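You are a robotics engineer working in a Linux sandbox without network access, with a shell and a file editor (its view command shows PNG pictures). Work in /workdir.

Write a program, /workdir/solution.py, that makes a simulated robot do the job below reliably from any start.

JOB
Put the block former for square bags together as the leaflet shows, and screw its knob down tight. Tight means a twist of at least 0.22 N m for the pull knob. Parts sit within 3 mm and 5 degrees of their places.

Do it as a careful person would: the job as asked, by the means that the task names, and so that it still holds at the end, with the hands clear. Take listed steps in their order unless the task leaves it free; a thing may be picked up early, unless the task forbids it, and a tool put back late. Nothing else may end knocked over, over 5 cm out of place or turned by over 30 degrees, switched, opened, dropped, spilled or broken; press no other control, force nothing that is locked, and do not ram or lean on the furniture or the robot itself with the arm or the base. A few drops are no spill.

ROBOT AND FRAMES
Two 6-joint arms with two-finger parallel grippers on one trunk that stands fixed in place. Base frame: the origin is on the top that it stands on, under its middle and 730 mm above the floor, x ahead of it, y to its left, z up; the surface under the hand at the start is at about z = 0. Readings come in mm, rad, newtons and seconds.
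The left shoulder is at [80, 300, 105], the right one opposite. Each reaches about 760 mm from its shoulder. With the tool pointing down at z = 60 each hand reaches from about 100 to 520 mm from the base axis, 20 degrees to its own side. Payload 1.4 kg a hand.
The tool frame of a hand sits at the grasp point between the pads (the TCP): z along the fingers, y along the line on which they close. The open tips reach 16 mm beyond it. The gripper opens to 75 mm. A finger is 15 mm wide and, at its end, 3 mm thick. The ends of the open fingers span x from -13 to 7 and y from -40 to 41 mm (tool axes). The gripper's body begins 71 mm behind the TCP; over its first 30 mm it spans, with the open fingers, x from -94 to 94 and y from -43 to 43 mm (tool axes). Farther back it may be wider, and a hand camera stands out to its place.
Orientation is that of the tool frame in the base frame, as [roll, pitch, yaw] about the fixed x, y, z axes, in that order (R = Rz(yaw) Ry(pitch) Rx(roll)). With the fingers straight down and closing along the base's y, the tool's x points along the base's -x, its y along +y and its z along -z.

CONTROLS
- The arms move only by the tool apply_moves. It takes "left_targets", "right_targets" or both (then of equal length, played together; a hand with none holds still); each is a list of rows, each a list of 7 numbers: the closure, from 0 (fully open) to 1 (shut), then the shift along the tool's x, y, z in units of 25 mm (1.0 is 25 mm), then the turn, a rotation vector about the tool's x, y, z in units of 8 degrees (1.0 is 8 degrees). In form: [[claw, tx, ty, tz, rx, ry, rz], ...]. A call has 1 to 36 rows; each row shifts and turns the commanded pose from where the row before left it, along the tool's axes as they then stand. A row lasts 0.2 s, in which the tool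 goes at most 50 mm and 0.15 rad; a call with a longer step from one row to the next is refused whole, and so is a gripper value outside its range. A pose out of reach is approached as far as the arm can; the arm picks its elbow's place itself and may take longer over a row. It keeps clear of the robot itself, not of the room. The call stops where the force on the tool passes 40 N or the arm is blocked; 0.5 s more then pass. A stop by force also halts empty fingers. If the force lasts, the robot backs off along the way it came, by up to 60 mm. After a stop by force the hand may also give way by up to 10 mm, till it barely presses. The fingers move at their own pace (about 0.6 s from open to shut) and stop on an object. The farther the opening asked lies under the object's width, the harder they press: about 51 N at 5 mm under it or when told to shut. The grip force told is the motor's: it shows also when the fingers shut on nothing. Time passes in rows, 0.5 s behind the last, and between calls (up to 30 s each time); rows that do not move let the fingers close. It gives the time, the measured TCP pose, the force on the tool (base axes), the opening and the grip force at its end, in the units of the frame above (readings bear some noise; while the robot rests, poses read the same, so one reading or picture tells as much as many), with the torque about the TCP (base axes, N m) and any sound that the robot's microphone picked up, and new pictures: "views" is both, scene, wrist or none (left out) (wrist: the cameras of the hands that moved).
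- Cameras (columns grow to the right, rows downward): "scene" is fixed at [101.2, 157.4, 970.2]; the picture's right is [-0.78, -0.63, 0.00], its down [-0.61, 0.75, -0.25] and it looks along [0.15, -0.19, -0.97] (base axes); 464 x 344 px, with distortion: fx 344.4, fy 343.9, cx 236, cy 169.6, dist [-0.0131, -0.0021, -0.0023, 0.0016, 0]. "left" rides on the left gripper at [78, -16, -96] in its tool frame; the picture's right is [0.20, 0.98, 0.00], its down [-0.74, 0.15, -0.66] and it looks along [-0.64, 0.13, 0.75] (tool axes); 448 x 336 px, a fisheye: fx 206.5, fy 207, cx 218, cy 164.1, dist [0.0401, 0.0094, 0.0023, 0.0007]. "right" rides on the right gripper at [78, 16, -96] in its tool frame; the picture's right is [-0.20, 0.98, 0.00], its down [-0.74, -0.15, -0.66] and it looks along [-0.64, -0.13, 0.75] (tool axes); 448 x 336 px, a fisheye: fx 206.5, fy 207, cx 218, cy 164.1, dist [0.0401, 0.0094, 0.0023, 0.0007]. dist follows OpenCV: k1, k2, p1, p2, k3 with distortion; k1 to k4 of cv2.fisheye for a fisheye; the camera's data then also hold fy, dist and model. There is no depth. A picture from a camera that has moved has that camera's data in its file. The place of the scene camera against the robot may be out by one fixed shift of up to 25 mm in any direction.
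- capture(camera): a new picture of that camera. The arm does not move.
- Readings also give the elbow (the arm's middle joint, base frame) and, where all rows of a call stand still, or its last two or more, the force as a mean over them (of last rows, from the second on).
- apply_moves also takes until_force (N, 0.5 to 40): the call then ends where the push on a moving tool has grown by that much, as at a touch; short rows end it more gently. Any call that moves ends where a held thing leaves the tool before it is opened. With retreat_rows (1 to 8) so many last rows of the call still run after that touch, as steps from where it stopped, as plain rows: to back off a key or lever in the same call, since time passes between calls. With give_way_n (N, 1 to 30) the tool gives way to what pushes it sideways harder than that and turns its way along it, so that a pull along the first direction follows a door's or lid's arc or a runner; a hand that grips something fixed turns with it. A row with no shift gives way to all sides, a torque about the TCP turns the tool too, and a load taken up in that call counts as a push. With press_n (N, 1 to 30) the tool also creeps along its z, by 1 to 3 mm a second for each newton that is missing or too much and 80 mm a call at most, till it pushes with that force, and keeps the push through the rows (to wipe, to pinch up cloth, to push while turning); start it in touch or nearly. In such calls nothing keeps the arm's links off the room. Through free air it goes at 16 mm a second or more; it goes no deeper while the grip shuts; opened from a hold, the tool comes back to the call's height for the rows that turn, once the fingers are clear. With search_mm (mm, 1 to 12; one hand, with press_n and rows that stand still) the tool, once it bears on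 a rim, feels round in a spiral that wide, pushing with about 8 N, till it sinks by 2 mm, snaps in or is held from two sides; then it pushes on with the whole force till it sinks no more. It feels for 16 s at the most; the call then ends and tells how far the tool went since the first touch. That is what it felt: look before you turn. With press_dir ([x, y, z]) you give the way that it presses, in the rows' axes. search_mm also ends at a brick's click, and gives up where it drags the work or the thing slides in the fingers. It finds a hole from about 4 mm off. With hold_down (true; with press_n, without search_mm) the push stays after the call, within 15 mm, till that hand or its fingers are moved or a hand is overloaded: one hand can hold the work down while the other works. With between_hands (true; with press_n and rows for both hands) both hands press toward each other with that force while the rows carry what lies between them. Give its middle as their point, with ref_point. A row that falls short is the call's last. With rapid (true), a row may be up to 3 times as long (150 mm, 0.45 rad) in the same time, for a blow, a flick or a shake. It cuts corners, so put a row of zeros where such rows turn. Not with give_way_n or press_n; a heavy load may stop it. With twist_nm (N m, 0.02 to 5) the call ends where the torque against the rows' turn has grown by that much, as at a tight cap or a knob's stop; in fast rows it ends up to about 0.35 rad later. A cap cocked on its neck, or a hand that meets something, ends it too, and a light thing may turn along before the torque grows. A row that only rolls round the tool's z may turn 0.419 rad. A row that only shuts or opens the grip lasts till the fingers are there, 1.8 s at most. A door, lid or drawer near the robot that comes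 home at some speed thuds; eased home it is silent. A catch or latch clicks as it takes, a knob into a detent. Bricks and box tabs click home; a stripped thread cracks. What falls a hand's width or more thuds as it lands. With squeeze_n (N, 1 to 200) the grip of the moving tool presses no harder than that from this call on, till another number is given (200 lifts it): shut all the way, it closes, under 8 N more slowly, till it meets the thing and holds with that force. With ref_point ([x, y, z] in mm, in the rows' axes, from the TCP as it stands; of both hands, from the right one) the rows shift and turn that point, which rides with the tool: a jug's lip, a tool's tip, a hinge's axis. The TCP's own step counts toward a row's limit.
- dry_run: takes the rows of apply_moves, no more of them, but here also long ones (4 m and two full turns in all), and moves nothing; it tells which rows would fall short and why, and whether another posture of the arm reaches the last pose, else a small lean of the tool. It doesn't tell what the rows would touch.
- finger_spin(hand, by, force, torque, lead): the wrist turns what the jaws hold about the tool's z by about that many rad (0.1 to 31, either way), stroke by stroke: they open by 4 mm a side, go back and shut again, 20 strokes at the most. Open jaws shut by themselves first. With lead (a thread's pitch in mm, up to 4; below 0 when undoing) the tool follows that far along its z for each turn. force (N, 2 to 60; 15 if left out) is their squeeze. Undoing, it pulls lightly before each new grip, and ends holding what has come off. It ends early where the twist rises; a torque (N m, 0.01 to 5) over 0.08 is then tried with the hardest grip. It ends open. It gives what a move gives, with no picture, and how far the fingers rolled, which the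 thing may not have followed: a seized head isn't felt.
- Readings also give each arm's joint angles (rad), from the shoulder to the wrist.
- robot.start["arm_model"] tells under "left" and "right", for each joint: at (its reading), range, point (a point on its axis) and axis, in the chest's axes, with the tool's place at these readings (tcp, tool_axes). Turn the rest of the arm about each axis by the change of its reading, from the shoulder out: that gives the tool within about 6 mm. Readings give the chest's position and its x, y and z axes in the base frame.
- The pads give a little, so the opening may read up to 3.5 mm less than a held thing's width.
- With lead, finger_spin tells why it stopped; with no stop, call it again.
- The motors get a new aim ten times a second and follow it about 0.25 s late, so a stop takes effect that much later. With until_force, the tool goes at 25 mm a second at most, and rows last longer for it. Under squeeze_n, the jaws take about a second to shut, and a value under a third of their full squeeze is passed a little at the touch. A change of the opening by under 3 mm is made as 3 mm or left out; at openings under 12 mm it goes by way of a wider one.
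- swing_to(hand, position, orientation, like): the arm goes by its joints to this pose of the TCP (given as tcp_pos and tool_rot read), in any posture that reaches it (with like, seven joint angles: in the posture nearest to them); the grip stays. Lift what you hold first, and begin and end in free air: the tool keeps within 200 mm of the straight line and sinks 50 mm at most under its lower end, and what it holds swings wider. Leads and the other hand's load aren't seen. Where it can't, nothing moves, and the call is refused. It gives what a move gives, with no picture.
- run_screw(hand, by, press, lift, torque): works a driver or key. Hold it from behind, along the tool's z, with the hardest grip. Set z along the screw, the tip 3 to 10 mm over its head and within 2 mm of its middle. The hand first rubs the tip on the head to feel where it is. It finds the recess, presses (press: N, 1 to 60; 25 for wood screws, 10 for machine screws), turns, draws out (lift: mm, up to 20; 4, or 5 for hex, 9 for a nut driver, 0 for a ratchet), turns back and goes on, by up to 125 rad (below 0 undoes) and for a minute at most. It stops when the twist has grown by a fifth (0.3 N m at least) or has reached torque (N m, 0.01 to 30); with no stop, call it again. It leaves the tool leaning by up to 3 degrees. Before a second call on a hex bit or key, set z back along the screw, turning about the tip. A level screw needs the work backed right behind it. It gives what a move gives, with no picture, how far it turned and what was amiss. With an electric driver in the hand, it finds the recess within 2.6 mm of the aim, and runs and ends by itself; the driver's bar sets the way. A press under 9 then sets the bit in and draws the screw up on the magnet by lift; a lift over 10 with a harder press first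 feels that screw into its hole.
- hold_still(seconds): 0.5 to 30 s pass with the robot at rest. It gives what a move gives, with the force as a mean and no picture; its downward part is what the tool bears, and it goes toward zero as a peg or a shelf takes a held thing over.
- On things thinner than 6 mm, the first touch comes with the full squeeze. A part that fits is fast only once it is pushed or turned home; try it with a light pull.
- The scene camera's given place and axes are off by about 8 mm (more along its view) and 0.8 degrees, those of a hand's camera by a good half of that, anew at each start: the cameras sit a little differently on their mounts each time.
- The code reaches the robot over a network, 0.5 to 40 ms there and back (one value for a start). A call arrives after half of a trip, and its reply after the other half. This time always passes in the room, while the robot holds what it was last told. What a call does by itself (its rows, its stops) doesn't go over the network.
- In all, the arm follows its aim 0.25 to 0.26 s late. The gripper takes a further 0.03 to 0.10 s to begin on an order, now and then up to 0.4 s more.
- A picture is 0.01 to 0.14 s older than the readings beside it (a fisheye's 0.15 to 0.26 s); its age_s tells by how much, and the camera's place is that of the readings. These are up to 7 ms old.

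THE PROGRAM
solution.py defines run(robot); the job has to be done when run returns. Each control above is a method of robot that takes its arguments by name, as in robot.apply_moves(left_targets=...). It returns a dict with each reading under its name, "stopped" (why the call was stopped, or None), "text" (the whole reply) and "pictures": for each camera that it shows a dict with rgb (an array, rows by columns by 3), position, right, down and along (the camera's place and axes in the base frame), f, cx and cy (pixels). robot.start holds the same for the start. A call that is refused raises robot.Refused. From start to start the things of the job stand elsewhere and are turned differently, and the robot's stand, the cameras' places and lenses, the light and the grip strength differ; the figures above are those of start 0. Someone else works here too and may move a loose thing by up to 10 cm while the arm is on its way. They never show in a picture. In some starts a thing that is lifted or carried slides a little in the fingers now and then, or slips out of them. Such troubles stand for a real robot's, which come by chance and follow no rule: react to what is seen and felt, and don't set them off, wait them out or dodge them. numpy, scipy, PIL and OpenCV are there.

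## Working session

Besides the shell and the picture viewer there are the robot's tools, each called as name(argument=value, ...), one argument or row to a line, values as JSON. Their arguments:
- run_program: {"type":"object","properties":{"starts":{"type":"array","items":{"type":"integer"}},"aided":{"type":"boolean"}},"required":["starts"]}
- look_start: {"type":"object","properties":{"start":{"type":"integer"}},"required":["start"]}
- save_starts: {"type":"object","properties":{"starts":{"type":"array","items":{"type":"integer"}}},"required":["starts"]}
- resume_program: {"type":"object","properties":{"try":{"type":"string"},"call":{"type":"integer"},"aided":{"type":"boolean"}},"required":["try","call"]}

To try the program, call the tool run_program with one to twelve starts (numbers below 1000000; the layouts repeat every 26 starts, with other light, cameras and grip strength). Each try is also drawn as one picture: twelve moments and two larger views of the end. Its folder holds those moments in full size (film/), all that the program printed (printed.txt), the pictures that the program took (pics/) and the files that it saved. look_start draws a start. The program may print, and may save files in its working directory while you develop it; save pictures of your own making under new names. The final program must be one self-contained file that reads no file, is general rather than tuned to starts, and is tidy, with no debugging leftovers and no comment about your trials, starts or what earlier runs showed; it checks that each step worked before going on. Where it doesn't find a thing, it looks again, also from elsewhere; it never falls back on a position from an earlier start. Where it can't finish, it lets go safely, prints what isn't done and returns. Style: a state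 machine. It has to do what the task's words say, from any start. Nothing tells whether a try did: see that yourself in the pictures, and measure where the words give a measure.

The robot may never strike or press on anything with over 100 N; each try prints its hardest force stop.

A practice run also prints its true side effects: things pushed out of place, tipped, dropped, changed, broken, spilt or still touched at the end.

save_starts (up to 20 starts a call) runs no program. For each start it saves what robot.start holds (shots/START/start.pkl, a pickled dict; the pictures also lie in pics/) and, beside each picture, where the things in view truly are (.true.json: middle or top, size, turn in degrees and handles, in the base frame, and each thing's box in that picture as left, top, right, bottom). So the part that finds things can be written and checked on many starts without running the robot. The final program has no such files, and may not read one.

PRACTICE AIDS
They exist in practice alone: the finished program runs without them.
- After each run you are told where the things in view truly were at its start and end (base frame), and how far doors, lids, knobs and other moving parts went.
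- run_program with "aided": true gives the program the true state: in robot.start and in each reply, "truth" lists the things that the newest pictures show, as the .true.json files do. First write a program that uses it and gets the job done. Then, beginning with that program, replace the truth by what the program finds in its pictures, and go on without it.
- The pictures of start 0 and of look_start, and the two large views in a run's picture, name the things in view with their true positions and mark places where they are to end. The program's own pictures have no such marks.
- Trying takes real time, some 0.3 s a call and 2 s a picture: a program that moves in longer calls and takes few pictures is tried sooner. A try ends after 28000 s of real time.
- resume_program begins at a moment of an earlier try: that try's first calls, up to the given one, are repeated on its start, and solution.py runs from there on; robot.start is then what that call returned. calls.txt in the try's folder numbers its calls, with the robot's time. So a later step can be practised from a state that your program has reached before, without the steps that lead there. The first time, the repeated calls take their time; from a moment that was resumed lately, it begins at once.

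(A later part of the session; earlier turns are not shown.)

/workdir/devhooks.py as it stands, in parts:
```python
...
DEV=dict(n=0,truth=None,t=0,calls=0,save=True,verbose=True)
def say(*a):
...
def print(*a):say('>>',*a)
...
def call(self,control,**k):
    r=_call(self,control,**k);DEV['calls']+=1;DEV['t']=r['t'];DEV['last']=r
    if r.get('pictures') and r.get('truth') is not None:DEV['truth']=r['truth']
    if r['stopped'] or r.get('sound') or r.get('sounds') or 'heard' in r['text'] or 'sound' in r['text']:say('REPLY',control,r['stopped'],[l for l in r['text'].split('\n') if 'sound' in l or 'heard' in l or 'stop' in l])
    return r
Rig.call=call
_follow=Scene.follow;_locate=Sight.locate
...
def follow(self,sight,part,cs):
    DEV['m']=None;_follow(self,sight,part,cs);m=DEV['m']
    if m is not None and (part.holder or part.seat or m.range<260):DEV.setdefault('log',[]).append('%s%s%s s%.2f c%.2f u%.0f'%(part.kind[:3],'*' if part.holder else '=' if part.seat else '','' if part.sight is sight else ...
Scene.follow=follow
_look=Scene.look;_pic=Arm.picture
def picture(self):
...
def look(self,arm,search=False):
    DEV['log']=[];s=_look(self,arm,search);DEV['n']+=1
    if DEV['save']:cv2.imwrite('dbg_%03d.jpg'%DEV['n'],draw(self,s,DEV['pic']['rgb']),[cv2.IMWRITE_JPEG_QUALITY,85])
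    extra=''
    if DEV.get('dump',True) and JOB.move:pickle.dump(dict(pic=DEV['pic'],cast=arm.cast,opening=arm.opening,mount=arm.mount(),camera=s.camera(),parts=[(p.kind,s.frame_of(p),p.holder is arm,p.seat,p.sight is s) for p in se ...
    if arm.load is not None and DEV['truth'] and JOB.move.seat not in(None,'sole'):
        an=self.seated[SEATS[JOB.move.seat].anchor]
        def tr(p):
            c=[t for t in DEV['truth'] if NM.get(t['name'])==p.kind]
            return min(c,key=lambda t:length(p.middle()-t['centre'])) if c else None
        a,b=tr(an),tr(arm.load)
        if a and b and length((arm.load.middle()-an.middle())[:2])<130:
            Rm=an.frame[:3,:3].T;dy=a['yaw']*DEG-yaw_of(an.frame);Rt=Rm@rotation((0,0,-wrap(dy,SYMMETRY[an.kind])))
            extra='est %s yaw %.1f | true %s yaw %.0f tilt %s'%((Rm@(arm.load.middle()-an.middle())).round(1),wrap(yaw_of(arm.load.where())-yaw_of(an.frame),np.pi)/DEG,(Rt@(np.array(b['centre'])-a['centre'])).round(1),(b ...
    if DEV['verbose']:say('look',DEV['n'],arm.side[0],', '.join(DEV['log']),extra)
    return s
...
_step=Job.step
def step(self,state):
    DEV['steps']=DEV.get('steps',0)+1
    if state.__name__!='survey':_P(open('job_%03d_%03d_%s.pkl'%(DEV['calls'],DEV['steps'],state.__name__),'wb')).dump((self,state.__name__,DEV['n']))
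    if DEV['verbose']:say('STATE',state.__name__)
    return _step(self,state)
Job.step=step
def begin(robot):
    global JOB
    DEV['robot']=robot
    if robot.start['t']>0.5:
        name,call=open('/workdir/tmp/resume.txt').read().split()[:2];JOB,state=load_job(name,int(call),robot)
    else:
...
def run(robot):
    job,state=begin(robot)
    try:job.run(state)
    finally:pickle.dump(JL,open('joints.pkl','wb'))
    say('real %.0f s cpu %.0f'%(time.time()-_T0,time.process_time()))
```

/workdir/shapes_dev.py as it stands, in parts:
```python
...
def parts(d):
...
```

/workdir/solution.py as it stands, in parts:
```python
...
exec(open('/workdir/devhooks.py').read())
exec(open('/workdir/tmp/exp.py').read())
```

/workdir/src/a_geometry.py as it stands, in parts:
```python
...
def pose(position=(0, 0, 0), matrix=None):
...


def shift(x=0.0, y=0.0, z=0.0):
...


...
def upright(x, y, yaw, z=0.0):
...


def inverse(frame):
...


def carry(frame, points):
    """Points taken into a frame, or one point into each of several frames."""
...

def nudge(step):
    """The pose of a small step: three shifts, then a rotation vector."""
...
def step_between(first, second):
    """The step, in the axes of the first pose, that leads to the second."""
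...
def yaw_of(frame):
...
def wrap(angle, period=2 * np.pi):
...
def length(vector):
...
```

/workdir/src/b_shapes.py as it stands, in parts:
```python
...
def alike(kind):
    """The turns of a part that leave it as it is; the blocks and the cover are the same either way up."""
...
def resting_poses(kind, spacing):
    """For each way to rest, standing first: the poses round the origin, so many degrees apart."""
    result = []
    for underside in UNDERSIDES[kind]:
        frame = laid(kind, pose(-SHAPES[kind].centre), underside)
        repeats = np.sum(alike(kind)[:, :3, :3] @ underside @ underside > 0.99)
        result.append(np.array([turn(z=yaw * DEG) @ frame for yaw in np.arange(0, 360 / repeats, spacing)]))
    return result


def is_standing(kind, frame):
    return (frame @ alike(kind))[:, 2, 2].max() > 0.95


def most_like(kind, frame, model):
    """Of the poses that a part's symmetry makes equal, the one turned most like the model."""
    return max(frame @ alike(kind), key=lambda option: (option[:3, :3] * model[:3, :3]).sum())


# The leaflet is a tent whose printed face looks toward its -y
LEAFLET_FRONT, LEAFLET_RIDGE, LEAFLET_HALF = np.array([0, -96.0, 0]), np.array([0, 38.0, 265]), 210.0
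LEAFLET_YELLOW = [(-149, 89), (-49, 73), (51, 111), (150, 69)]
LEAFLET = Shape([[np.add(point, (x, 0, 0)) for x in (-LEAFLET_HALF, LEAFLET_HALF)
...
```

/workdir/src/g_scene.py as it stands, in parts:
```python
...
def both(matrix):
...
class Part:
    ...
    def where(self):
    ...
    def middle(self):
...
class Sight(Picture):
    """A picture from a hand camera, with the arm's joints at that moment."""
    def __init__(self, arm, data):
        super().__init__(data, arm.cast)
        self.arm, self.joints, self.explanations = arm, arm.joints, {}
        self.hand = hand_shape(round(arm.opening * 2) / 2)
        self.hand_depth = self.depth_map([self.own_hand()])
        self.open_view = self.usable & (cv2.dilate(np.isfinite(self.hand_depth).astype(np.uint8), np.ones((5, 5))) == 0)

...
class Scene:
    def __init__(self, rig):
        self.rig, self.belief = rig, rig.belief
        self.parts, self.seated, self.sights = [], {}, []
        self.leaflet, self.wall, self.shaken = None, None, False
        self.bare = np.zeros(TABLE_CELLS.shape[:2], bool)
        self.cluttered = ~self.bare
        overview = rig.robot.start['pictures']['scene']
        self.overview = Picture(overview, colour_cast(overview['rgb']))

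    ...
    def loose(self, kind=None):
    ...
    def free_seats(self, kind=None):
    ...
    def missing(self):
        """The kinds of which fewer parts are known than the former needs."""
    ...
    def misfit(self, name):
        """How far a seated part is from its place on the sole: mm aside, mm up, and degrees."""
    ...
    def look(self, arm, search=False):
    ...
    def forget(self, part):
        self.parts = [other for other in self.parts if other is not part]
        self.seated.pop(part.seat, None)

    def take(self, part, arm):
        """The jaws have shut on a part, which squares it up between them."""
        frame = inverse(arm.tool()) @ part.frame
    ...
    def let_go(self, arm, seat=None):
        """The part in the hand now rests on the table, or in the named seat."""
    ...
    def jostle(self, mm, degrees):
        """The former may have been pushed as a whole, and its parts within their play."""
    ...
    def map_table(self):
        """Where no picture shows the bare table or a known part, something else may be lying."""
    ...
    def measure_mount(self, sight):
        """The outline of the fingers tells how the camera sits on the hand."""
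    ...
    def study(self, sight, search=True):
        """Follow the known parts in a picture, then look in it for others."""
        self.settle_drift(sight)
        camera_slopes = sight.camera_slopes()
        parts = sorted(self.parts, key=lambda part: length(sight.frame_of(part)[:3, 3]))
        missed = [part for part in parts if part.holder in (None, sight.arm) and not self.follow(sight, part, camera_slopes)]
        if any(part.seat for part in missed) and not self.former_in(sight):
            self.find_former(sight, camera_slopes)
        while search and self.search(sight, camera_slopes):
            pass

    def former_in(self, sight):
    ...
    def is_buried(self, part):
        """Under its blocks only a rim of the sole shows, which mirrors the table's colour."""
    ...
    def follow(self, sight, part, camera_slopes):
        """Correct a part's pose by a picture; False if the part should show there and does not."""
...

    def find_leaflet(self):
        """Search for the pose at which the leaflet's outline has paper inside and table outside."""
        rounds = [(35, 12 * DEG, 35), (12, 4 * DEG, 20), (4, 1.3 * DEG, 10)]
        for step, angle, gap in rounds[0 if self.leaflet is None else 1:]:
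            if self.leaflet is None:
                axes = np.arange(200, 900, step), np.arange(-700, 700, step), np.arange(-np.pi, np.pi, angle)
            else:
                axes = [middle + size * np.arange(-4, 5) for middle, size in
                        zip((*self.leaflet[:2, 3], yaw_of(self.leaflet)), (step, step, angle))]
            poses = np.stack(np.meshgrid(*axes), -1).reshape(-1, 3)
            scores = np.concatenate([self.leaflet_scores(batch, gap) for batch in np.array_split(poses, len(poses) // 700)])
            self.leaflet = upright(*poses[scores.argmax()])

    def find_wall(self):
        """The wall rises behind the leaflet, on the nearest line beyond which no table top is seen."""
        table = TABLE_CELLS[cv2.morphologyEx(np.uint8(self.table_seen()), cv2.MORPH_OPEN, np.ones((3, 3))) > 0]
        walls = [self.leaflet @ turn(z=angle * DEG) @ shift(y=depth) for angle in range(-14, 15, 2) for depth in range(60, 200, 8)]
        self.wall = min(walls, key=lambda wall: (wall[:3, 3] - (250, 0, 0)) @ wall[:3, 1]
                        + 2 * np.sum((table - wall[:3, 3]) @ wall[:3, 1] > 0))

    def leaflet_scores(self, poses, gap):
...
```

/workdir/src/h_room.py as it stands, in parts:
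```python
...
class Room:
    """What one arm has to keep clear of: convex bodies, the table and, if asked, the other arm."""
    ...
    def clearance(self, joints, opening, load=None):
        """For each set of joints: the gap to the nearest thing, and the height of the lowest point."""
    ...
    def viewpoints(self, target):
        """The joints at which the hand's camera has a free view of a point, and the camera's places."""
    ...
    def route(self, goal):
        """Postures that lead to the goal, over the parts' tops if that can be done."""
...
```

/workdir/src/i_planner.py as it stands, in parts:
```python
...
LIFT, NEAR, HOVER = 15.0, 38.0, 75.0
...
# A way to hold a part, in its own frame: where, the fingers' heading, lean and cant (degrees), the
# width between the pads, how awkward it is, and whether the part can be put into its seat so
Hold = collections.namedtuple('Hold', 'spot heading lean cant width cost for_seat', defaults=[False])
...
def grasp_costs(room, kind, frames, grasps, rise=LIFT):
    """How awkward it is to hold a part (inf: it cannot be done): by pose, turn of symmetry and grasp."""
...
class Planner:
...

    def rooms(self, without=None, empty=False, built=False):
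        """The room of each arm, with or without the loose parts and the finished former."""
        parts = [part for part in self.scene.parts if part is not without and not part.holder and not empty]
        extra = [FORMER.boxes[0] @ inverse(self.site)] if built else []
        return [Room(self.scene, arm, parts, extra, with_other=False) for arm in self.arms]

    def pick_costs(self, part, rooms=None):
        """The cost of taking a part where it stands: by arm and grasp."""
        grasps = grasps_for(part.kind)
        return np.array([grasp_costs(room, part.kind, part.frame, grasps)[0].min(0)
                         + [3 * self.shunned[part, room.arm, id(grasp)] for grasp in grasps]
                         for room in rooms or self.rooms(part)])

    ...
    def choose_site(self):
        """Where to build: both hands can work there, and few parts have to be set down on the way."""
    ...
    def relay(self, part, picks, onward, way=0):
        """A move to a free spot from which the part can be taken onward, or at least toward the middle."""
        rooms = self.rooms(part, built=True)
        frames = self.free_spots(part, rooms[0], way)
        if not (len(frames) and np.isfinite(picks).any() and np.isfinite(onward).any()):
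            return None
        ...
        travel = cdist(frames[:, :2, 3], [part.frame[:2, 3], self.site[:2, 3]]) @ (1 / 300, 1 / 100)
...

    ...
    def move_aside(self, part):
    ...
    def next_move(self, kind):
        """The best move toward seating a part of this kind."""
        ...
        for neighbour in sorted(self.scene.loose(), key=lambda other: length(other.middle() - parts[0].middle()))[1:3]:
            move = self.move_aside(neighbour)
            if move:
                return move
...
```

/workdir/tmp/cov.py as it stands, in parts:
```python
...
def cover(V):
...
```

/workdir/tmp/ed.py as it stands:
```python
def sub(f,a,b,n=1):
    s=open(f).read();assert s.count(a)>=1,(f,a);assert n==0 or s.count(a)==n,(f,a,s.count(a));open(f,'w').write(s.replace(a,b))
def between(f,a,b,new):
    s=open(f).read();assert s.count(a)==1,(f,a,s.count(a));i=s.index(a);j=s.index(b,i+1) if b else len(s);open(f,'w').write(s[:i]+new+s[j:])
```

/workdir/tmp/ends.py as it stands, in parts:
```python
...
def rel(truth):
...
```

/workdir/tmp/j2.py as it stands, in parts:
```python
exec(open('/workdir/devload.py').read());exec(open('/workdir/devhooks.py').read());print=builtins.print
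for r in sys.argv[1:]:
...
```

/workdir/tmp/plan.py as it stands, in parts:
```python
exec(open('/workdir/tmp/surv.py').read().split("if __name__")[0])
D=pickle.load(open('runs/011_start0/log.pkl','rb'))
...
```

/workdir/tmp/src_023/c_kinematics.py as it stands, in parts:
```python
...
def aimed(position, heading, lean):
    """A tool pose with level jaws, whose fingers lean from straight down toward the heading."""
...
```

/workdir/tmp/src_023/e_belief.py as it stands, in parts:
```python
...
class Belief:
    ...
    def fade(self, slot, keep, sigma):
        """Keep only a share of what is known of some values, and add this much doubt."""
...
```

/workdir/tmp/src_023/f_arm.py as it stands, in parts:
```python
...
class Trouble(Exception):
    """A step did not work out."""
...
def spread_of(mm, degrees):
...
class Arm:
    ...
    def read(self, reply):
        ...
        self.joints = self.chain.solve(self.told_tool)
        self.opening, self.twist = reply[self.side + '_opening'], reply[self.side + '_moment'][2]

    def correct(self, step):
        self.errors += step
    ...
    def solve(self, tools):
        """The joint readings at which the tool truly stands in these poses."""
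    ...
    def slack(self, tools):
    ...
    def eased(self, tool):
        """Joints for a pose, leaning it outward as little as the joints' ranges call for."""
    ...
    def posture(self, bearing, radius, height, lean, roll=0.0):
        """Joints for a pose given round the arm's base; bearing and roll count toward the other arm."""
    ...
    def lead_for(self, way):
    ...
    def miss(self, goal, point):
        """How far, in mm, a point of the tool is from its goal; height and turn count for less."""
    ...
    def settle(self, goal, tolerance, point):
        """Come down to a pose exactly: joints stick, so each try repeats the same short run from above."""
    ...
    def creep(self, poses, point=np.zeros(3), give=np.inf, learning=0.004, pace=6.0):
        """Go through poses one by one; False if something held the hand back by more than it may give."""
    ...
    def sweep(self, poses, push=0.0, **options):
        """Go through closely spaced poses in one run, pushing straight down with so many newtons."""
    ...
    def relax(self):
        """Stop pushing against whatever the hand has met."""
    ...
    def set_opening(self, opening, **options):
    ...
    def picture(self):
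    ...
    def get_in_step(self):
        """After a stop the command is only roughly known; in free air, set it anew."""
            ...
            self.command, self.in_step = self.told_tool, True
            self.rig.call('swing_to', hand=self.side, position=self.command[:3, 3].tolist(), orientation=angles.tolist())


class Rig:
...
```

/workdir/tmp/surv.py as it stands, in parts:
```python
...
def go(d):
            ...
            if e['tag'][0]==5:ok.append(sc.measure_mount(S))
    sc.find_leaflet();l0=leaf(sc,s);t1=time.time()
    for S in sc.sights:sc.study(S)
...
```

```bash
cd /workdir && cat > src/j_job.py <<'E'
# ----------------------------------------------------------------------------
# The job, as a state machine: each state does one thing, checks it and names the next
# ----------------------------------------------------------------------------
# Postures (bearing, radius, height, lean, roll) from which the hand cameras look over the table;
# the first ones are high and turned inward, so they are safe before anything is known of the room
FIRST_VIEWS = [(5, 230, 335, 42), (45, 230, 335, 42)]
MORE_VIEWS = [(35, 230, 280, 30), (60, 190, 190, 10, 30), (10, 200, 205, 14), (-10, 230, 280, 30),
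              (-35, 200, 205, 14), (-20, 200, 190, 15, 80), (-35, 230, 335, 42)]
PARKING = [(-35, 230, 335, 42), (-25, 190, 335, 42), (-10, 180, 335, 42), (5, 180, 335, 42)]
SEARCH_POINTS = np.array([(x, y, 20.0) for x in (130, 310, 490) for y in (-440, -220, 0, 220, 440)])
MOST_TROUBLES, MOST_MOVES = 24, 60
# mm over the rim at which a part is lined up, and where to aim (along, aside) after each miss
GAP = 4.5
AIMS = np.array([(0, 0), (0, 0), (0, 1.1), (0, -1.1), (1.1, 0), (-0.9, 0)])
# How far a dovetail is held outward, so that the blocks' faces clear each other
OUTWARD = {'filler': 1.3, 'gusset': 1.0}
# mm aside, mm up and degrees by which a part may be off before it is put home again
TOLERANCE = np.array([2.4, 2.2, 3.5])
THREAD_PITCH = 1.25
KNOB_GRIP, KNOB_OPENING = aimed((0, 0, 25), 0.0, 16 * DEG), 56.0
# N m: what the wrist reads while the knob runs free, and the twist beyond that which is aimed for
IDLE_TWIST, TIGHT_TWIST = 0.12, 0.42


class Job:
    def __init__(self, robot):
        self.rig = Rig(robot)
        self.scene = Scene(self.rig)
        self.planner = Planner(self.scene)
        self.move, self.arm, self.part = None, self.rig.arms[0], None
        self.troubles = self.moves = self.misses = self.vain_searches = 0
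        self.refits, self.inspected = collections.Counter(), False
        self.focus, self.eyes = np.array([300.0, 0.0, 20.0]), []
        self.seat_turn, self.grip, self.wound, self.twist = np.eye(4), KNOB_GRIP, 0.0, 0.0

    def run(self, state):
        while state:
            state = self.step(state)
        self.report()

    def step(self, state):
        try:
            return state()
        except (Trouble, np.linalg.LinAlgError) as trouble:
            print(f'{state.__name__}: {trouble}')
            self.troubles += 1
            if state == self.abandon:
                return None
            return self.recover if self.troubles < MOST_TROUBLES + 4 else self.abandon

    def report(self):
        undone = [f'the {name} is not in place' for name in self.scene.free_seats()]
        undone += [f'the {name} does not sit right' for name in self.scene.seated if (self.scene.misfit(name) > (3, 3, 5)).any()]
        undone += ['the knob is not tight'] * (self.twist < TIGHT_TWIST)
        print('Not done: ' + '; '.join(undone) if undone else
              f'The former is put together, and its knob is tight with {self.twist:.2f} N m.')

    # Moving about
    def travel(self, arm, goal):
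        arm.get_in_step()
        path = Room(self.scene, arm).route(goal)
        path[-1] = goal + arm.lead_for(goal - ([arm.joints] + path)[-2])
        arm.follow([joints for joints in path for _ in range(2)], pace=24.0 if arm.load else 30.0)

    def park(self, arm):
        postures = np.array([arm.posture(*posture) for posture in PARKING])
        gaps = Room(self.scene, arm, with_other=False).clearance(postures, arm.opening)[:, 0]
        goal = postures[np.minimum(gaps, 1.5 * MARGIN).argmax()]
        if np.abs(goal - arm.joints).max() > 0.15:
            self.travel(arm, goal)

    def back_off(self, arm):
        """Draw the hand back along its fingers, as far as there is room behind it."""
        tool = arm.tool()
        path = np.nan_to_num([arm.eased(tool @ shift(z=-back)) for back in (0, NEAR / 2, NEAR, HOVER)])
        gaps = Room(self.scene, arm, []).clearance(path, arm.opening)[:, 0]
        free = np.cumprod((arm.chain.slack(path) > 0) & (gaps > min(gaps[0], 10) - 3)).astype(bool)
        if free[1]:
            arm.follow(list(path[free][1:] + arm.lead.mean(0)), pace=16.0)

    def look_at(self, target):
        """A search in a close picture of a point, taken from where none was taken lately."""
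        options = []
        for arm in self.rig.arms:
            for joints, eye in zip(*Room(self.scene, arm, with_other=False).viewpoints(target)):
                novelty = min([length(eye - other) for other in self.eyes[-8:]] + [220])
                options.append((novelty - 0.1 * length((joints - arm.joints) * JOINT_TRAVEL), arm, joints, eye))
        if not options:
            return None
        _, arm, joints, eye = max(options, key=lambda option: option[0])
        self.eyes.append(eye)
        self.park(arm.other)
        self.travel(arm, joints)
        return self.scene.look(arm, search=True)

    def best_turn(self, frame, rise=LIFT):
        """Of the poses that the part's symmetry makes equal, the one that suits the chosen grasp."""
        room = Room(self.scene, self.arm, [part for part in self.scene.parts if part is not self.part], with_other=False)
        costs = grasp_costs(room, self.part.kind, frame, [self.move.grasp], rise).ravel()
        if np.isinf(costs.min()):
            return most_like(self.part.kind, frame, self.part.where()), False
        return (frame @ alike(self.part.kind))[costs.argmin()], True

    # Finding the parts
    def survey(self):
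        """Rise, check each camera against its fingers, and find the leaflet, the wall and the first parts."""
        scene = self.scene
        scene.sights = [Sight(arm, self.rig.robot.start['pictures'][arm.side]) for arm in self.rig.arms]
        scene.find_leaflet(anew=True)
        for arm in self.rig.arms:
            tool = arm.tool()
            heights = np.linspace(15, FIRST_VIEWS[0][2] - tool[2, 3], 9)
            arm.follow([arm.eased(shift(z=height) @ tool) for height in heights] + [arm.posture(*FIRST_VIEWS[0])])
        for arm in self.rig.arms:
            for view in FIRST_VIEWS:
                arm.follow([arm.posture(*view)])
                scene.sights.append(Sight(arm, arm.picture()))
            arm.follow([arm.posture(*PARKING[-1])])
            if not any(scene.measure_mount(sight) for sight in scene.sights[::-1] if sight.arm is arm):
                print(f'the {arm.side} camera could not be checked against the fingers')
        scene.find_leaflet(anew=True)
        for sight in scene.sights:
            scene.study(sight)
        scene.find_leaflet()
        scene.map_table()
        return self.look_around

    def look_around(self):
        scene = self.scene
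        for arm in self.rig.arms:
            self.park(arm.other)
            for view in MORE_VIEWS:
                goal = arm.posture(*view)
                if arm.chain.slack(goal) > 0.02 and Room(scene, arm).clearance(goal[None], arm.opening)[0, 0] > MARGIN:
                    self.travel(arm, goal)
                    scene.sights.append(scene.look(arm, search=True))
                    scene.find_wall()
        scene.map_table()
        scene.sights = []
        return self.plan

    def seek(self):
        """Look over the table piece by piece, from where things went wrong outward, till no part is missing."""
        self.scene.shaken = True
        self.vain_searches += 1
        for target in sorted(SEARCH_POINTS, key=lambda point: length(point - self.focus)):
            if self.look_at(target) and not self.scene.missing():
                self.vain_searches = 0
                break
        return self.plan

    def inspect(self):
        """Before the cover goes on: see from two sides how the blocks stand on the sole."""
        self.scene.jostle(1.5, 1.0)
        for side in (50, -50):
            self.look_at(carry(self.planner.site, (side, 0, 30)))
        self.inspected = True
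        return self.plan

    # Deciding what to do next
    def plan(self):
        scene, planner = self.scene, self.planner
        wanted = [SEATS[name].kind for name in scene.free_seats()]
        self.part, self.misses, self.moves = scene.seated.get('knob'), 0, self.moves + 1
        if self.twist >= TIGHT_TWIST or self.troubles >= MOST_TROUBLES or self.moves > MOST_MOVES:
            return self.finish
        if not wanted:
            return self.reach_knob
        if scene.missing() and self.vain_searches < (1 if scene.loose(wanted[0]) else 3):
            return self.seek
        if not scene.loose(wanted[0]):
            print(f'a {wanted[0]} is nowhere to be found')
            return self.finish
        if scene.seated:
            planner.site = scene.seated['sole'].frame
        elif planner.site is None:
            planner.choose_site()
        if wanted[0] == 'cover' and not self.inspected:
            return self.inspect
        self.move = self.refit(wanted[0]) or planner.next_move(wanted[0])
        self.arm, self.part = self.move.arm, self.move.part
        print(f'the {self.arm.side} hand takes the {self.part.kind} to ' + ('its seat' if self.move.seat else 'a free spot'))
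        return self.approach

    def refit(self, next_kind):
        """The move that puts a part home again, if one of the last to go in does not sit right."""
        for name in list(self.scene.seated)[1:][-2 if next_kind == 'cover' else -1:]:
            aside, up, angle = self.scene.misfit(name) > TOLERANCE
            if (up or next_kind in ('cover', 'knob') and (aside or angle)) and self.refits[name] < 2:
                print(f'the {name} does not sit right')
                self.refits[name] += 1
                return self.planner.refit(name)
        return None

    # Taking a part
    def approach(self):
        arm, part, grasp = self.arm, self.part, self.move.grasp
        self.park(arm.other)
        arm.set_opening(grasp.opening)
        part.frame = planned = self.best_turn(part.frame)[0]
        self.travel(arm, arm.eased(planned @ grasp.tool @ shift(z=-HOVER)))
        part.nearest = np.inf
        sight = self.scene.look(arm, search=True)
        if part not in self.scene.parts:
            self.focus = part.middle()
            return self.plan
        if part.sight is not sight:
            raise Trouble(f'the {part.kind} is not seen where it should be')
        moved = step_between(planned, part.frame)
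        if length(moved[:3]) < 20 and length(moved[3:]) < 18 * DEG and self.best_turn(part.frame)[1]:
            return self.grasp
        self.planner.shun(self.move, 1.0)
        return self.plan

    def grasp(self):
        arm, part, grasp = self.arm, self.part, self.move.grasp
        entered = part.seat and SEATS[part.seat].slide > 50
        arm.creep([part.frame @ grasp.tool @ shift(z=-back) for back in (NEAR + 15, NEAR)], pace=10.0)
        if self.scene.look(arm) is not part.sight:
            raise Trouble(f'the {part.kind} is no longer seen')
        goal = part.frame @ grasp.tool
        if not arm.creep([goal @ shift(z=-back) for back in (26, 15, 6, 0)], give=7.0):
            raise Trouble(f'the hand met something on its way to the {part.kind}')
        arm.set_opening(0.0)
        if not -5.0 < arm.opening - grasp.width < 4.0:
            raise Trouble(f'the jaws did not shut on the {part.kind} as they should')
        self.scene.take(part, arm)
        tool = arm.tool()
        arm.creep([shift(z=height) @ tool for height in (14, 28)], learning=0.01, pace=8.0)
        self.check_load()
        if self.move.seat in (None, 'sole'):
            return self.set_down
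        self.seat_turn = np.eye(4)
        frame = self.seat_frame()
        chosen = most_like(part.kind, frame, part.where()) if entered else self.best_turn(frame, SEATS[self.move.seat].slide + 12)[0]
        self.seat_turn = inverse(frame) @ chosen
        return self.insert if entered else self.bring

    def check_load(self):
        sight = self.scene.look(self.arm)
        if sight is not self.part.sight:
            raise Trouble(f'the {self.part.kind} is not seen in the hand')
        if length(step_between(inverse(self.part.frame), self.move.grasp.tool)[3:]) > 25 * DEG:
            raise Trouble(f'the {self.part.kind} has swung round in the hand')
        return sight

    # Setting a part down on the table
    def set_down(self):
        arm, part = self.arm, self.part
        spot = self.best_turn(self.planner.site if self.move.seat else self.move.spot)[0]
        self.travel(arm, arm.eased(shift(z=28) @ spot @ inverse(part.frame)))
        self.scene.look(arm)
        goal = spot @ inverse(part.frame)
        arm.creep([shift(z=height) @ goal for height in (16, 9, 3)], give=10.0, learning=0.008)
        arm.creep([shift(z=-3) @ goal], learning=0.0)
        return self.release

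    def release(self):
        arm, part, name = self.arm, self.part, self.move.seat
        arm.relax()
        left = abs(part.where()[2, 3] - SEATS[name].place[2, 3]) if name else 0.0
        arm.set_opening(self.move.grasp.opening)
        self.scene.let_go(arm, name)
        if name:
            self.scene.jostle(3.0, 2.0)
            self.rig.belief.fade(part.slot, 1, spread_of((0, 0, left / 2 if SEATS[name].anchor else 0), 0))
            self.inspected = name in ('cover', 'knob')
        self.back_off(arm)
        if self.scene.look(arm, search=not name) is not part.sight:
            raise Trouble(f'the {part.kind} is not seen where it was put')
        return self.plan

    # Fitting a part into its seat
    def seat_frame(self, squared=0.0):
        """The seat as the neighbouring part offers it, or (squared 1) where it belongs on the sole."""
        seat, seated = SEATS[self.move.seat], self.scene.seated
        frame = seated[seat.anchor].frame @ inverse(SEATS[seat.anchor].place) @ seat.place
        place = most_like(seat.kind, seated['sole'].frame @ seat.place, frame)
        return frame @ nudge(squared * step_between(frame, place) * (0, 1, 0, 0, 0, 1))

    def over_seat(self, height, offset=(0.0, 0.0), squared=0.0):
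        """The tool pose that holds the part this far over its seat, and this far along and aside."""
        return self.seat_frame(squared) @ shift(*offset, height) @ self.seat_turn @ inverse(self.part.frame)

    def aim(self):
        kind = self.part.kind
        return (OUTWARD[kind], 0) + AIMS[self.misses] if kind in OUTWARD else 1.4 * AIMS[self.misses]

    def bring(self):
        """Hold the part beside its seat, where one picture shows both."""
        arm, seat = self.arm, SEATS[self.move.seat]
        room = Room(self.scene, arm)

        def ease(offset):
            joints = np.nan_to_num(arm.solve(self.over_seat(seat.slide + 12, offset)))
            return min(arm.chain.slack(joints), 0.15) + min(room.clearance(joints[None], arm.opening, self.part)[0, 0], 15) / 100

        beside = max((0, 60.0), (0, -60.0), key=ease)
        self.scene.jostle(1.5, 1.0)
        sights = []
        for height in (seat.slide + 30, seat.slide + 12):
            self.travel(arm, arm.eased(self.over_seat(height, beside)))
            sights.append(self.check_load())
        if not any(map(self.scene.former_in, sights)):
            raise Trouble('the former is not seen where it should be')
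        arm.creep([self.over_seat(seat.slide + 26, offset) for offset in (beside, self.aim())], pace=14.0)
        return self.align

    def align(self):
        arm, seat = self.arm, SEATS[self.move.seat]
        arm.creep([self.over_seat(seat.slide + 14, self.aim())])
        for _ in range(6):
            arm.settle(self.over_seat(seat.slide + GAP, self.aim()), 0.5, self.foot())
            if self.check_load().former_missed:
                return self.try_again
            if arm.miss(self.over_seat(seat.slide + GAP, self.aim()), self.foot()) < 0.8:
                break
        return self.start_thread if seat.kind == 'knob' else self.insert

    def foot(self):
        """The middle of the held part's lower end, in the tool frame."""
        return (self.part.frame @ inverse(self.seat_turn))[:3, 3]

    def height_left(self):
        return carry(self.arm.tool(), self.foot())[2] - SEATS[self.move.seat].place[2, 3]

    def insert(self):
        """Feel the part in, slide it down, and on the way steer it to its place on the sole."""
        arm, seat, foot = self.arm, SEATS[self.move.seat], self.foot()
        entry = seat.slide - np.array([2, 7, 12, 18])
        heights = [*entry[entry > 5], *np.arange(entry[-1] - 13, 8, -13.0), 3, -2, -7]
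        depths = [seat.slide - height for height in heights if height < self.height_left() + 2]
        outward = np.array([OUTWARD.get(seat.kind, 0), 0])
        poses = [self.over_seat(seat.slide - depth, self.aim() * np.interp(depth, (8, 25), (1, 0))
                                - outward * np.interp(depth, (25, 45), (0, 0.5)),
                                np.interp(depth / seat.slide, (0.25, 0.7), (0, 1))) for depth in depths]
        lead, feeling = arm.lead.copy(), sum(depth <= 18 for depth in depths)
        if not feeling or arm.creep(poses[:feeling], foot, 4.0, 0.001, 2.0):
            arm.creep(poses[feeling:], foot, 5.0, 0.002)
        if 4 < self.height_left() < seat.slide - 8:
            arm.relax()
            tool, left = arm.tool(), self.height_left()
            arm.creep([shift(z=-drop) @ tool for drop in np.linspace(6, left + 6, int(left / 10) + 2)], foot, 8.0, 0.0)
        arm.lead[:] = lead
        return self.release if self.height_left() < seat.slide - 12 else self.try_again

    def try_again(self):
        self.misses += 1
        self.arm.creep([shift(z=max(SEATS[self.move.seat].slide - self.height_left(), 0) + 10) @ self.arm.tool()])
        self.scene.jostle(3.0, 2.0)
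        if self.misses >= len(AIMS):
            raise Trouble(f'the {self.part.kind} does not go in')
        return self.bring

    # Screwing the knob down
    def on_knob(self, angle, height=None):
        """The tool pose that holds the knob, turned by this angle about the stud."""
        height = max(SEATS['knob'].slide - 0.5 - THREAD_PITCH * self.wound / (2 * np.pi), 0) if height is None else height
        return self.seat_frame() @ upright(0, 0, angle, height) @ self.seat_turn @ self.grip

    def knob_angle(self):
        return yaw_of(inverse(self.seat_frame()) @ self.arm.tool() @ inverse(self.seat_turn @ self.grip))

    def swing(self):
        """The angles of the longest clockwise stroke that the arm can make with ease."""
        angles = np.arange(360, -360, -6) * DEG
        joints = np.nan_to_num(self.arm.solve(np.array([self.on_knob(angle) for angle in angles])))
        gaps = Room(self.scene, self.arm, self.scene.loose()).clearance(joints, KNOB_OPENING)[:, 0]
        able = (self.arm.chain.slack(joints) > 0.09) & (gaps > 10)
        runs = [angles[run] for run in np.split(np.arange(len(able)), np.flatnonzero(np.diff(able)) + 1) if able[run[0]]]
        runs = [run for run in runs if len(run) > 3]
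        if not runs:
            raise Trouble('the knob cannot be turned where the former stands')
        run = min(runs, key=lambda run: abs(run.mean()))
        spare = max(len(run) - 24, 0) // 2
        return run[spare:len(run) - spare]

    def start_thread(self):
        """Set the knob on the stud and turn it; if the thread has taken, it holds against a light pull."""
        arm, top, aim = self.arm, SEATS['knob'].slide, pose(self.seat_frame()[:3, :2] @ self.aim())
        self.grip, self.wound = inverse(self.part.frame), 0.0
        arm.creep([aim @ self.on_knob(0, top + gap) for gap in (2, -1, -3)], learning=0.001, pace=2.0)
        angles = np.linspace(0, min(self.swing()[-1], -20 * DEG), 12)
        arm.sweep([aim @ self.on_knob(angle, top - 1) for angle in angles], push=4.0)
        arm.relax()
        before = arm.tool()
        arm.creep([shift(z=7) @ before], learning=0.0)
        if arm.tool()[2, 3] - before[2, 3] > 4.0:
            return self.try_again
        arm.creep([before], learning=0.0)
        self.let_knob_go()
        self.scene.let_go(arm, 'knob')
        self.grip, self.wound = KNOB_GRIP, -angles[-1]
        return self.wind

    def reach_knob(self):
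        """Come back, with open jaws, to the knob that stands on the stud."""
        arm, self.grip = self.arm, KNOB_GRIP
        self.park(arm.other)
        arm.set_opening(KNOB_OPENING)
        angle = self.swing()[0]
        self.travel(arm, arm.eased(self.on_knob(angle) @ shift(z=-HOVER)))
        self.scene.jostle(3.0, 3.0)
        if not self.scene.former_in(self.scene.look(arm)):
            raise Trouble('the former is not seen where it should be')
        if not arm.creep([self.on_knob(angle) @ shift(z=-back) for back in (NEAR, 20, 10, 2)], give=7.0):
            raise Trouble('the hand met something on its way to the knob')
        return self.wind

    def let_knob_go(self):
        self.arm.relax()
        self.arm.set_opening(KNOB_OPENING)
        self.arm.get_in_step()

    def grip_knob(self, angle):
        """Swing the open jaws back round the knob, see where the former now stands, and shut them."""
        arm = self.arm
        now = angle - (angle - self.knob_angle() + 1) % (2 * np.pi) + 1
        arm.sweep([shift(z=2) @ self.on_knob(each) for each in np.linspace(now, angle, 14)])
        self.scene.jostle(2.0, 3.0)
        if not self.scene.former_in(self.scene.look(arm)):
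            raise Trouble('the former is not seen under the hand')
        arm.settle(self.on_knob(angle), 1.5, np.zeros(3))
        arm.set_opening(0.0)
        if abs(arm.opening - self.move.grasp.width) > 3:
            raise Trouble('the jaws did not shut on the knob')

    def wind(self):
        """One stroke of the knob; the twist rises when it comes down on the cover."""
        angles = self.swing()
        self.grip_knob(angles[0])
        try:
            self.arm.sweep([self.on_knob(angle) for angle in angles], push=3.0, twist_nm=0.16)
            snug = self.arm.twist > IDLE_TWIST + 0.14
        except Stopped:
            snug = True
        self.wound += max(abs(wrap(angles[0] - self.knob_angle())), 30 * DEG)
        self.let_knob_go()
        if self.wound > 2 * np.pi * (SEATS['knob'].slide / THREAD_PITCH + 4):
            raise Trouble('the knob turns without coming down')
        return self.tighten if snug else self.wind

    def tighten(self):
        """Bearing down keeps the former from turning along until the twist is high enough."""
        arm, angles = self.arm, self.swing()
        angle, push = angles[len(angles) // 3], 10.0
        self.grip_knob(angle)
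        for _ in range(12):
            arm.sweep([self.on_knob(angle - step * DEG) for step in range(4)], push)
            angle -= 3 * DEG
            if arm.twist > IDLE_TWIST + TIGHT_TWIST:
                break
            push = min(push + 2.5, 25.0)
        self.twist = arm.twist - IDLE_TWIST
        self.let_knob_go()
        if self.twist < TIGHT_TWIST:
            return self.wind
        self.back_off(arm)
        self.scene.jostle(2.0, 3.0)
        self.scene.look(arm)
        return self.finish

    # When something has gone wrong
    def recover(self):
        """Find out whether the hand still holds its part, and get it free of things."""
        arm, part = self.arm, self.part
        self.scene.shaken = True
        arm.get_in_step()
        if not part:
            return self.seek
        self.planner.shun(self.move, 3.0)
        if arm.load:
            arm.set_opening(0.0)
            if arm.opening > self.move.grasp.width - 8:
                return self.release if self.has_entered() else self.put_away
            print(f'the {part.kind} has slipped out of the hand')
            self.scene.let_go(arm)
        arm.relax()
        arm.set_opening(self.move.grasp.opening)
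        self.back_off(arm)
        return self.review

    def has_entered(self):
        if self.move.seat in (None, 'sole'):
            return False
        foot = carry(inverse(self.seat_frame()) @ self.arm.tool(), self.foot())
        return length(foot[:2]) < 5 and foot[2] < SEATS[self.move.seat].slide - (-1 if self.part.kind == 'knob' else 12)

    def put_away(self):
        self.move = self.planner.put_away(self.part, self.arm, self.move.grasp)
        self.arm.creep([shift(z=15) @ self.arm.tool()])
        return self.set_down

    def review(self):
        """Look from several sides at where the part should be; if it is not seen there, it is not there."""
        scene, part, seen = self.scene, self.part, False
        self.focus = part.middle()
        if scene.seated:
            scene.jostle(3.0, 2.0)
        for _ in range(4):
            sight = self.look_at(self.focus)
            seen |= sight is not None and part.sight is sight
            if not scene.missing() and (seen or part not in scene.parts):
                break
        if not seen:
            scene.forget(part)
        return self.plan

    def abandon(self):
        """Nothing else works: lower what the hand holds until it bears, and let go."""
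        arm, tool = self.arm, self.arm.tool()
        if arm.load and tool[2, 3] > 25:
            arm.creep([shift(z=-drop) @ tool for drop in np.arange(8, tool[2, 3] - 15, 8)], give=6.0)
        arm.relax()
        arm.set_opening(FULL_OPENING)
        self.back_off(arm)

    def finish(self):
        for arm in (self.arm, self.arm.other):
            self.park(arm)


def run(robot):
    job = Job(robot)
    job.run(job.survey)
E
python3 - <<'E'
exec(open('tmp/ed.py').read())
f='src/g_scene.py'
sub(f,'''            self.find_former(sight, camera_slopes)
''','''            self.find_former(sight, camera_slopes)
            sight.former_missed = not self.former_in(sight)
''')
sub(f,"if any(part.seat for part in missed) and not","if any(part.seat and not self.is_buried(part) for part in missed) and not")
sub(f,"self.arm, self.joints, self.explanations = arm, arm.joints, {}","self.arm, self.joints = arm, arm.joints\n        self.explanations, self.former_missed = {}, False")
between(f,'    def find_leaflet(self','    def find_wall(self','''    def find_leaflet(self, anew=False):
        """Search for the pose at which the leaflet's outline has paper inside and table outside."""
        rounds = [(35, 12 * DEG, 35)] * anew + [(12, 4 * DEG, 20), (4, 1.3 * DEG, 10)]
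        for index, (step, angle, gap) in enumerate(rounds):
            if anew and index == 0:
                axes = np.arange(200, 900, step), np.arange(-700, 700, step), np.arange(-np.pi, np.pi, angle)
            else:
                axes = [middle + size * np.arange(-4, 5) for middle, size in
                        zip((*self.leaflet[:2, 3], yaw_of(self.leaflet)), (step, step, angle))]
            poses = np.stack(np.meshgrid(*axes), -1).reshape(-1, 3)
            scores = np.concatenate([self.leaflet_scores(batch, gap) for batch in np.array_split(poses, len(poses) // 700)])
            self.leaflet = upright(*poses[scores.argmax()])
        self.find_wall()

''')
sub(f,'''        self.seated.pop(part.seat, None)

    def take''','''        self.seated.pop(part.seat, None)
        part.seat = None

    def take''')
f='src/i_planner.py'
sub(f,"[3 * self.shunned[part, room.arm, id(grasp)] for grasp in grasps]","[self.shunned[part, room.arm, grasp.tool.tobytes()] for grasp in grasps]")
sub(f,'''    def rooms(self, without''','''    def shun(self, move, cost):
        self.shunned[move.part, move.arm, move.grasp.tool.tobytes()] += cost

    def rooms(self, without''')
sub(f,'''            move = self.move_aside(neighbour)
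''','''            move = length(neighbour.middle() - parts[0].middle()) < 170 and self.move_aside(neighbour)
''')
f='src/f_arm.py'
sub(f,"self.side + '_moment'][2]\n","self.side + '_moment'][2]\n        self.told_joints = list(reply[self.side + '_joint angles'])\n")
sub(f,"position=self.command[:3, 3].tolist(), orientation=angles.tolist())","position=self.command[:3, 3].tolist(),\n                          orientation=angles.tolist(), like=self.told_joints)")
f='devhooks.py'
sub(f,"    DEV['m']=None;_follow(self,sight,part,cs);m=DEV['m']\n","    DEV['m']=None;res=_follow(self,sight,part,cs);m=DEV['m']\n")
sub(f,"Scene.follow=follow\n","""    return res
Scene.follow=follow
_admit=Scene.admit
def admit(self,sight,kind,m,cs):
    b=list(self.parts);_admit(self,sight,kind,m,cs);p=self.parts[-1]
    if p.match is m:DEV.setdefault('log',[]).append('%s %s%s up%s s%.2f c%.2f r%.0f'%('RE' if p in b else 'NEW',kind[:3],p.middle().round().astype(int).tolist(),p.frame[2,:3].round(1).tolist(),m.support,m.colour,m.range))
Scene.admit=admit
_forget=Scene.forget
def forget(self,part):say('  FORGET',part.kind,part.middle().round(),part.seat);_forget(self,part)
Scene.forget=forget
_ff=Scene.find_former
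def find_former(self,s,cs):
    b=self.seated['sole'].frame;_ff(self,s,cs);say('  FIND_FORMER',self.former_in(s),step_between(b,self.seated['sole'].frame)*[1,1,1,57,57,57])
Scene.find_former=find_former
""")
sub(f,"    if r['stopped'] or r.get('sound')","    if 'out of reach' in r['text']:say('REACH',[l for l in r['text'].split('\\n') if 'reach' in l])\n    if r['stopped'] or r.get('sound')")
sub(f,"say('REPLY',control,r['stopped'],[l for l in r['text'].split('\\n') if 'sound' in l or 'heard' in l or 'stop' in l])","say('REPLY',control,r['stopped'],[l for l in r['text'].split('\\n') if 'heard' in l])")
sub(f,"    if DEV['verbose']:say('STATE',state.__name__)\n    return _step(self,state)\n","""    if DEV['verbose']:say('STATE',state.__name__)
    nxt=_step(self,state);n=state.__name__
    if n=='insert' and self.arm.load:say('  inserted',self.part.kind,'left %.1f'%self.height_left(),'misses',self.misses)
    if n in('release','inspect','tighten') and self.scene.seated:say('  MISFIT',' '.join('%s%s'%(k[:1]+SEATS[k].kind[:3],self.scene.misfit(k).round(1).tolist()) for k in self.scene.seated if k!='sole'),'| TRUE',rel(DEV['truth'] or []))
    if n in('wind','tighten'):say('  wound %.0f twist %.2f'%(self.wound/DEG,self.twist))
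    return nxt
exec(open('/workdir/tmp/ends.py').read().split("if __name__")[0])
""")
sub(f,"if arm.load is not None and DEV['truth'] and JOB.move.seat not in(None,'sole'):","if arm.load is not None and DEV['truth'] and JOB.move.seat not in(None,'sole') and SEATS[JOB.move.seat].anchor in self.seated:")
sub(f,"    try:job.run(state)\n","    try:job.run(state)\n    except Exception:\n        import traceback;say('CRASH',traceback.format_exc());raise\n")
sub(f,"if DEV.get('dump',True) and JOB.move:","if DEV.get('dump',True):")
for f in('tmp/surv.py',):sub(f,"    sc.find_leaflet();l0","    sc.find_leaflet(True);l0")
open('tmp/exp.py','w').write('')
E
python3 -c "
import pickle;s=pickle.load(open('shots/0/start.pkl','rb'));print([k for k in s])"; python3 -m pyflakes --version; rm -rf runs/01[3-9]* runs/02[012]*
```

```text
['stopped', 'text', 't', 'left_tcp_pos', 'left_tool_rot', 'left_force', 'left_moment', 'left_opening', 'left_gripper_force', 'left_joint angles', 'left_elbow', 'right_tcp_pos', 'right_tool_rot', 'right_force', 'right_moment', 'right_opening', 'right_gripper_force', 'right_joint angles', 'right_elbow', 'chest position', 'chest axes', 'pictures', 'arm_model']
python3.13: No module named pyflakes
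```

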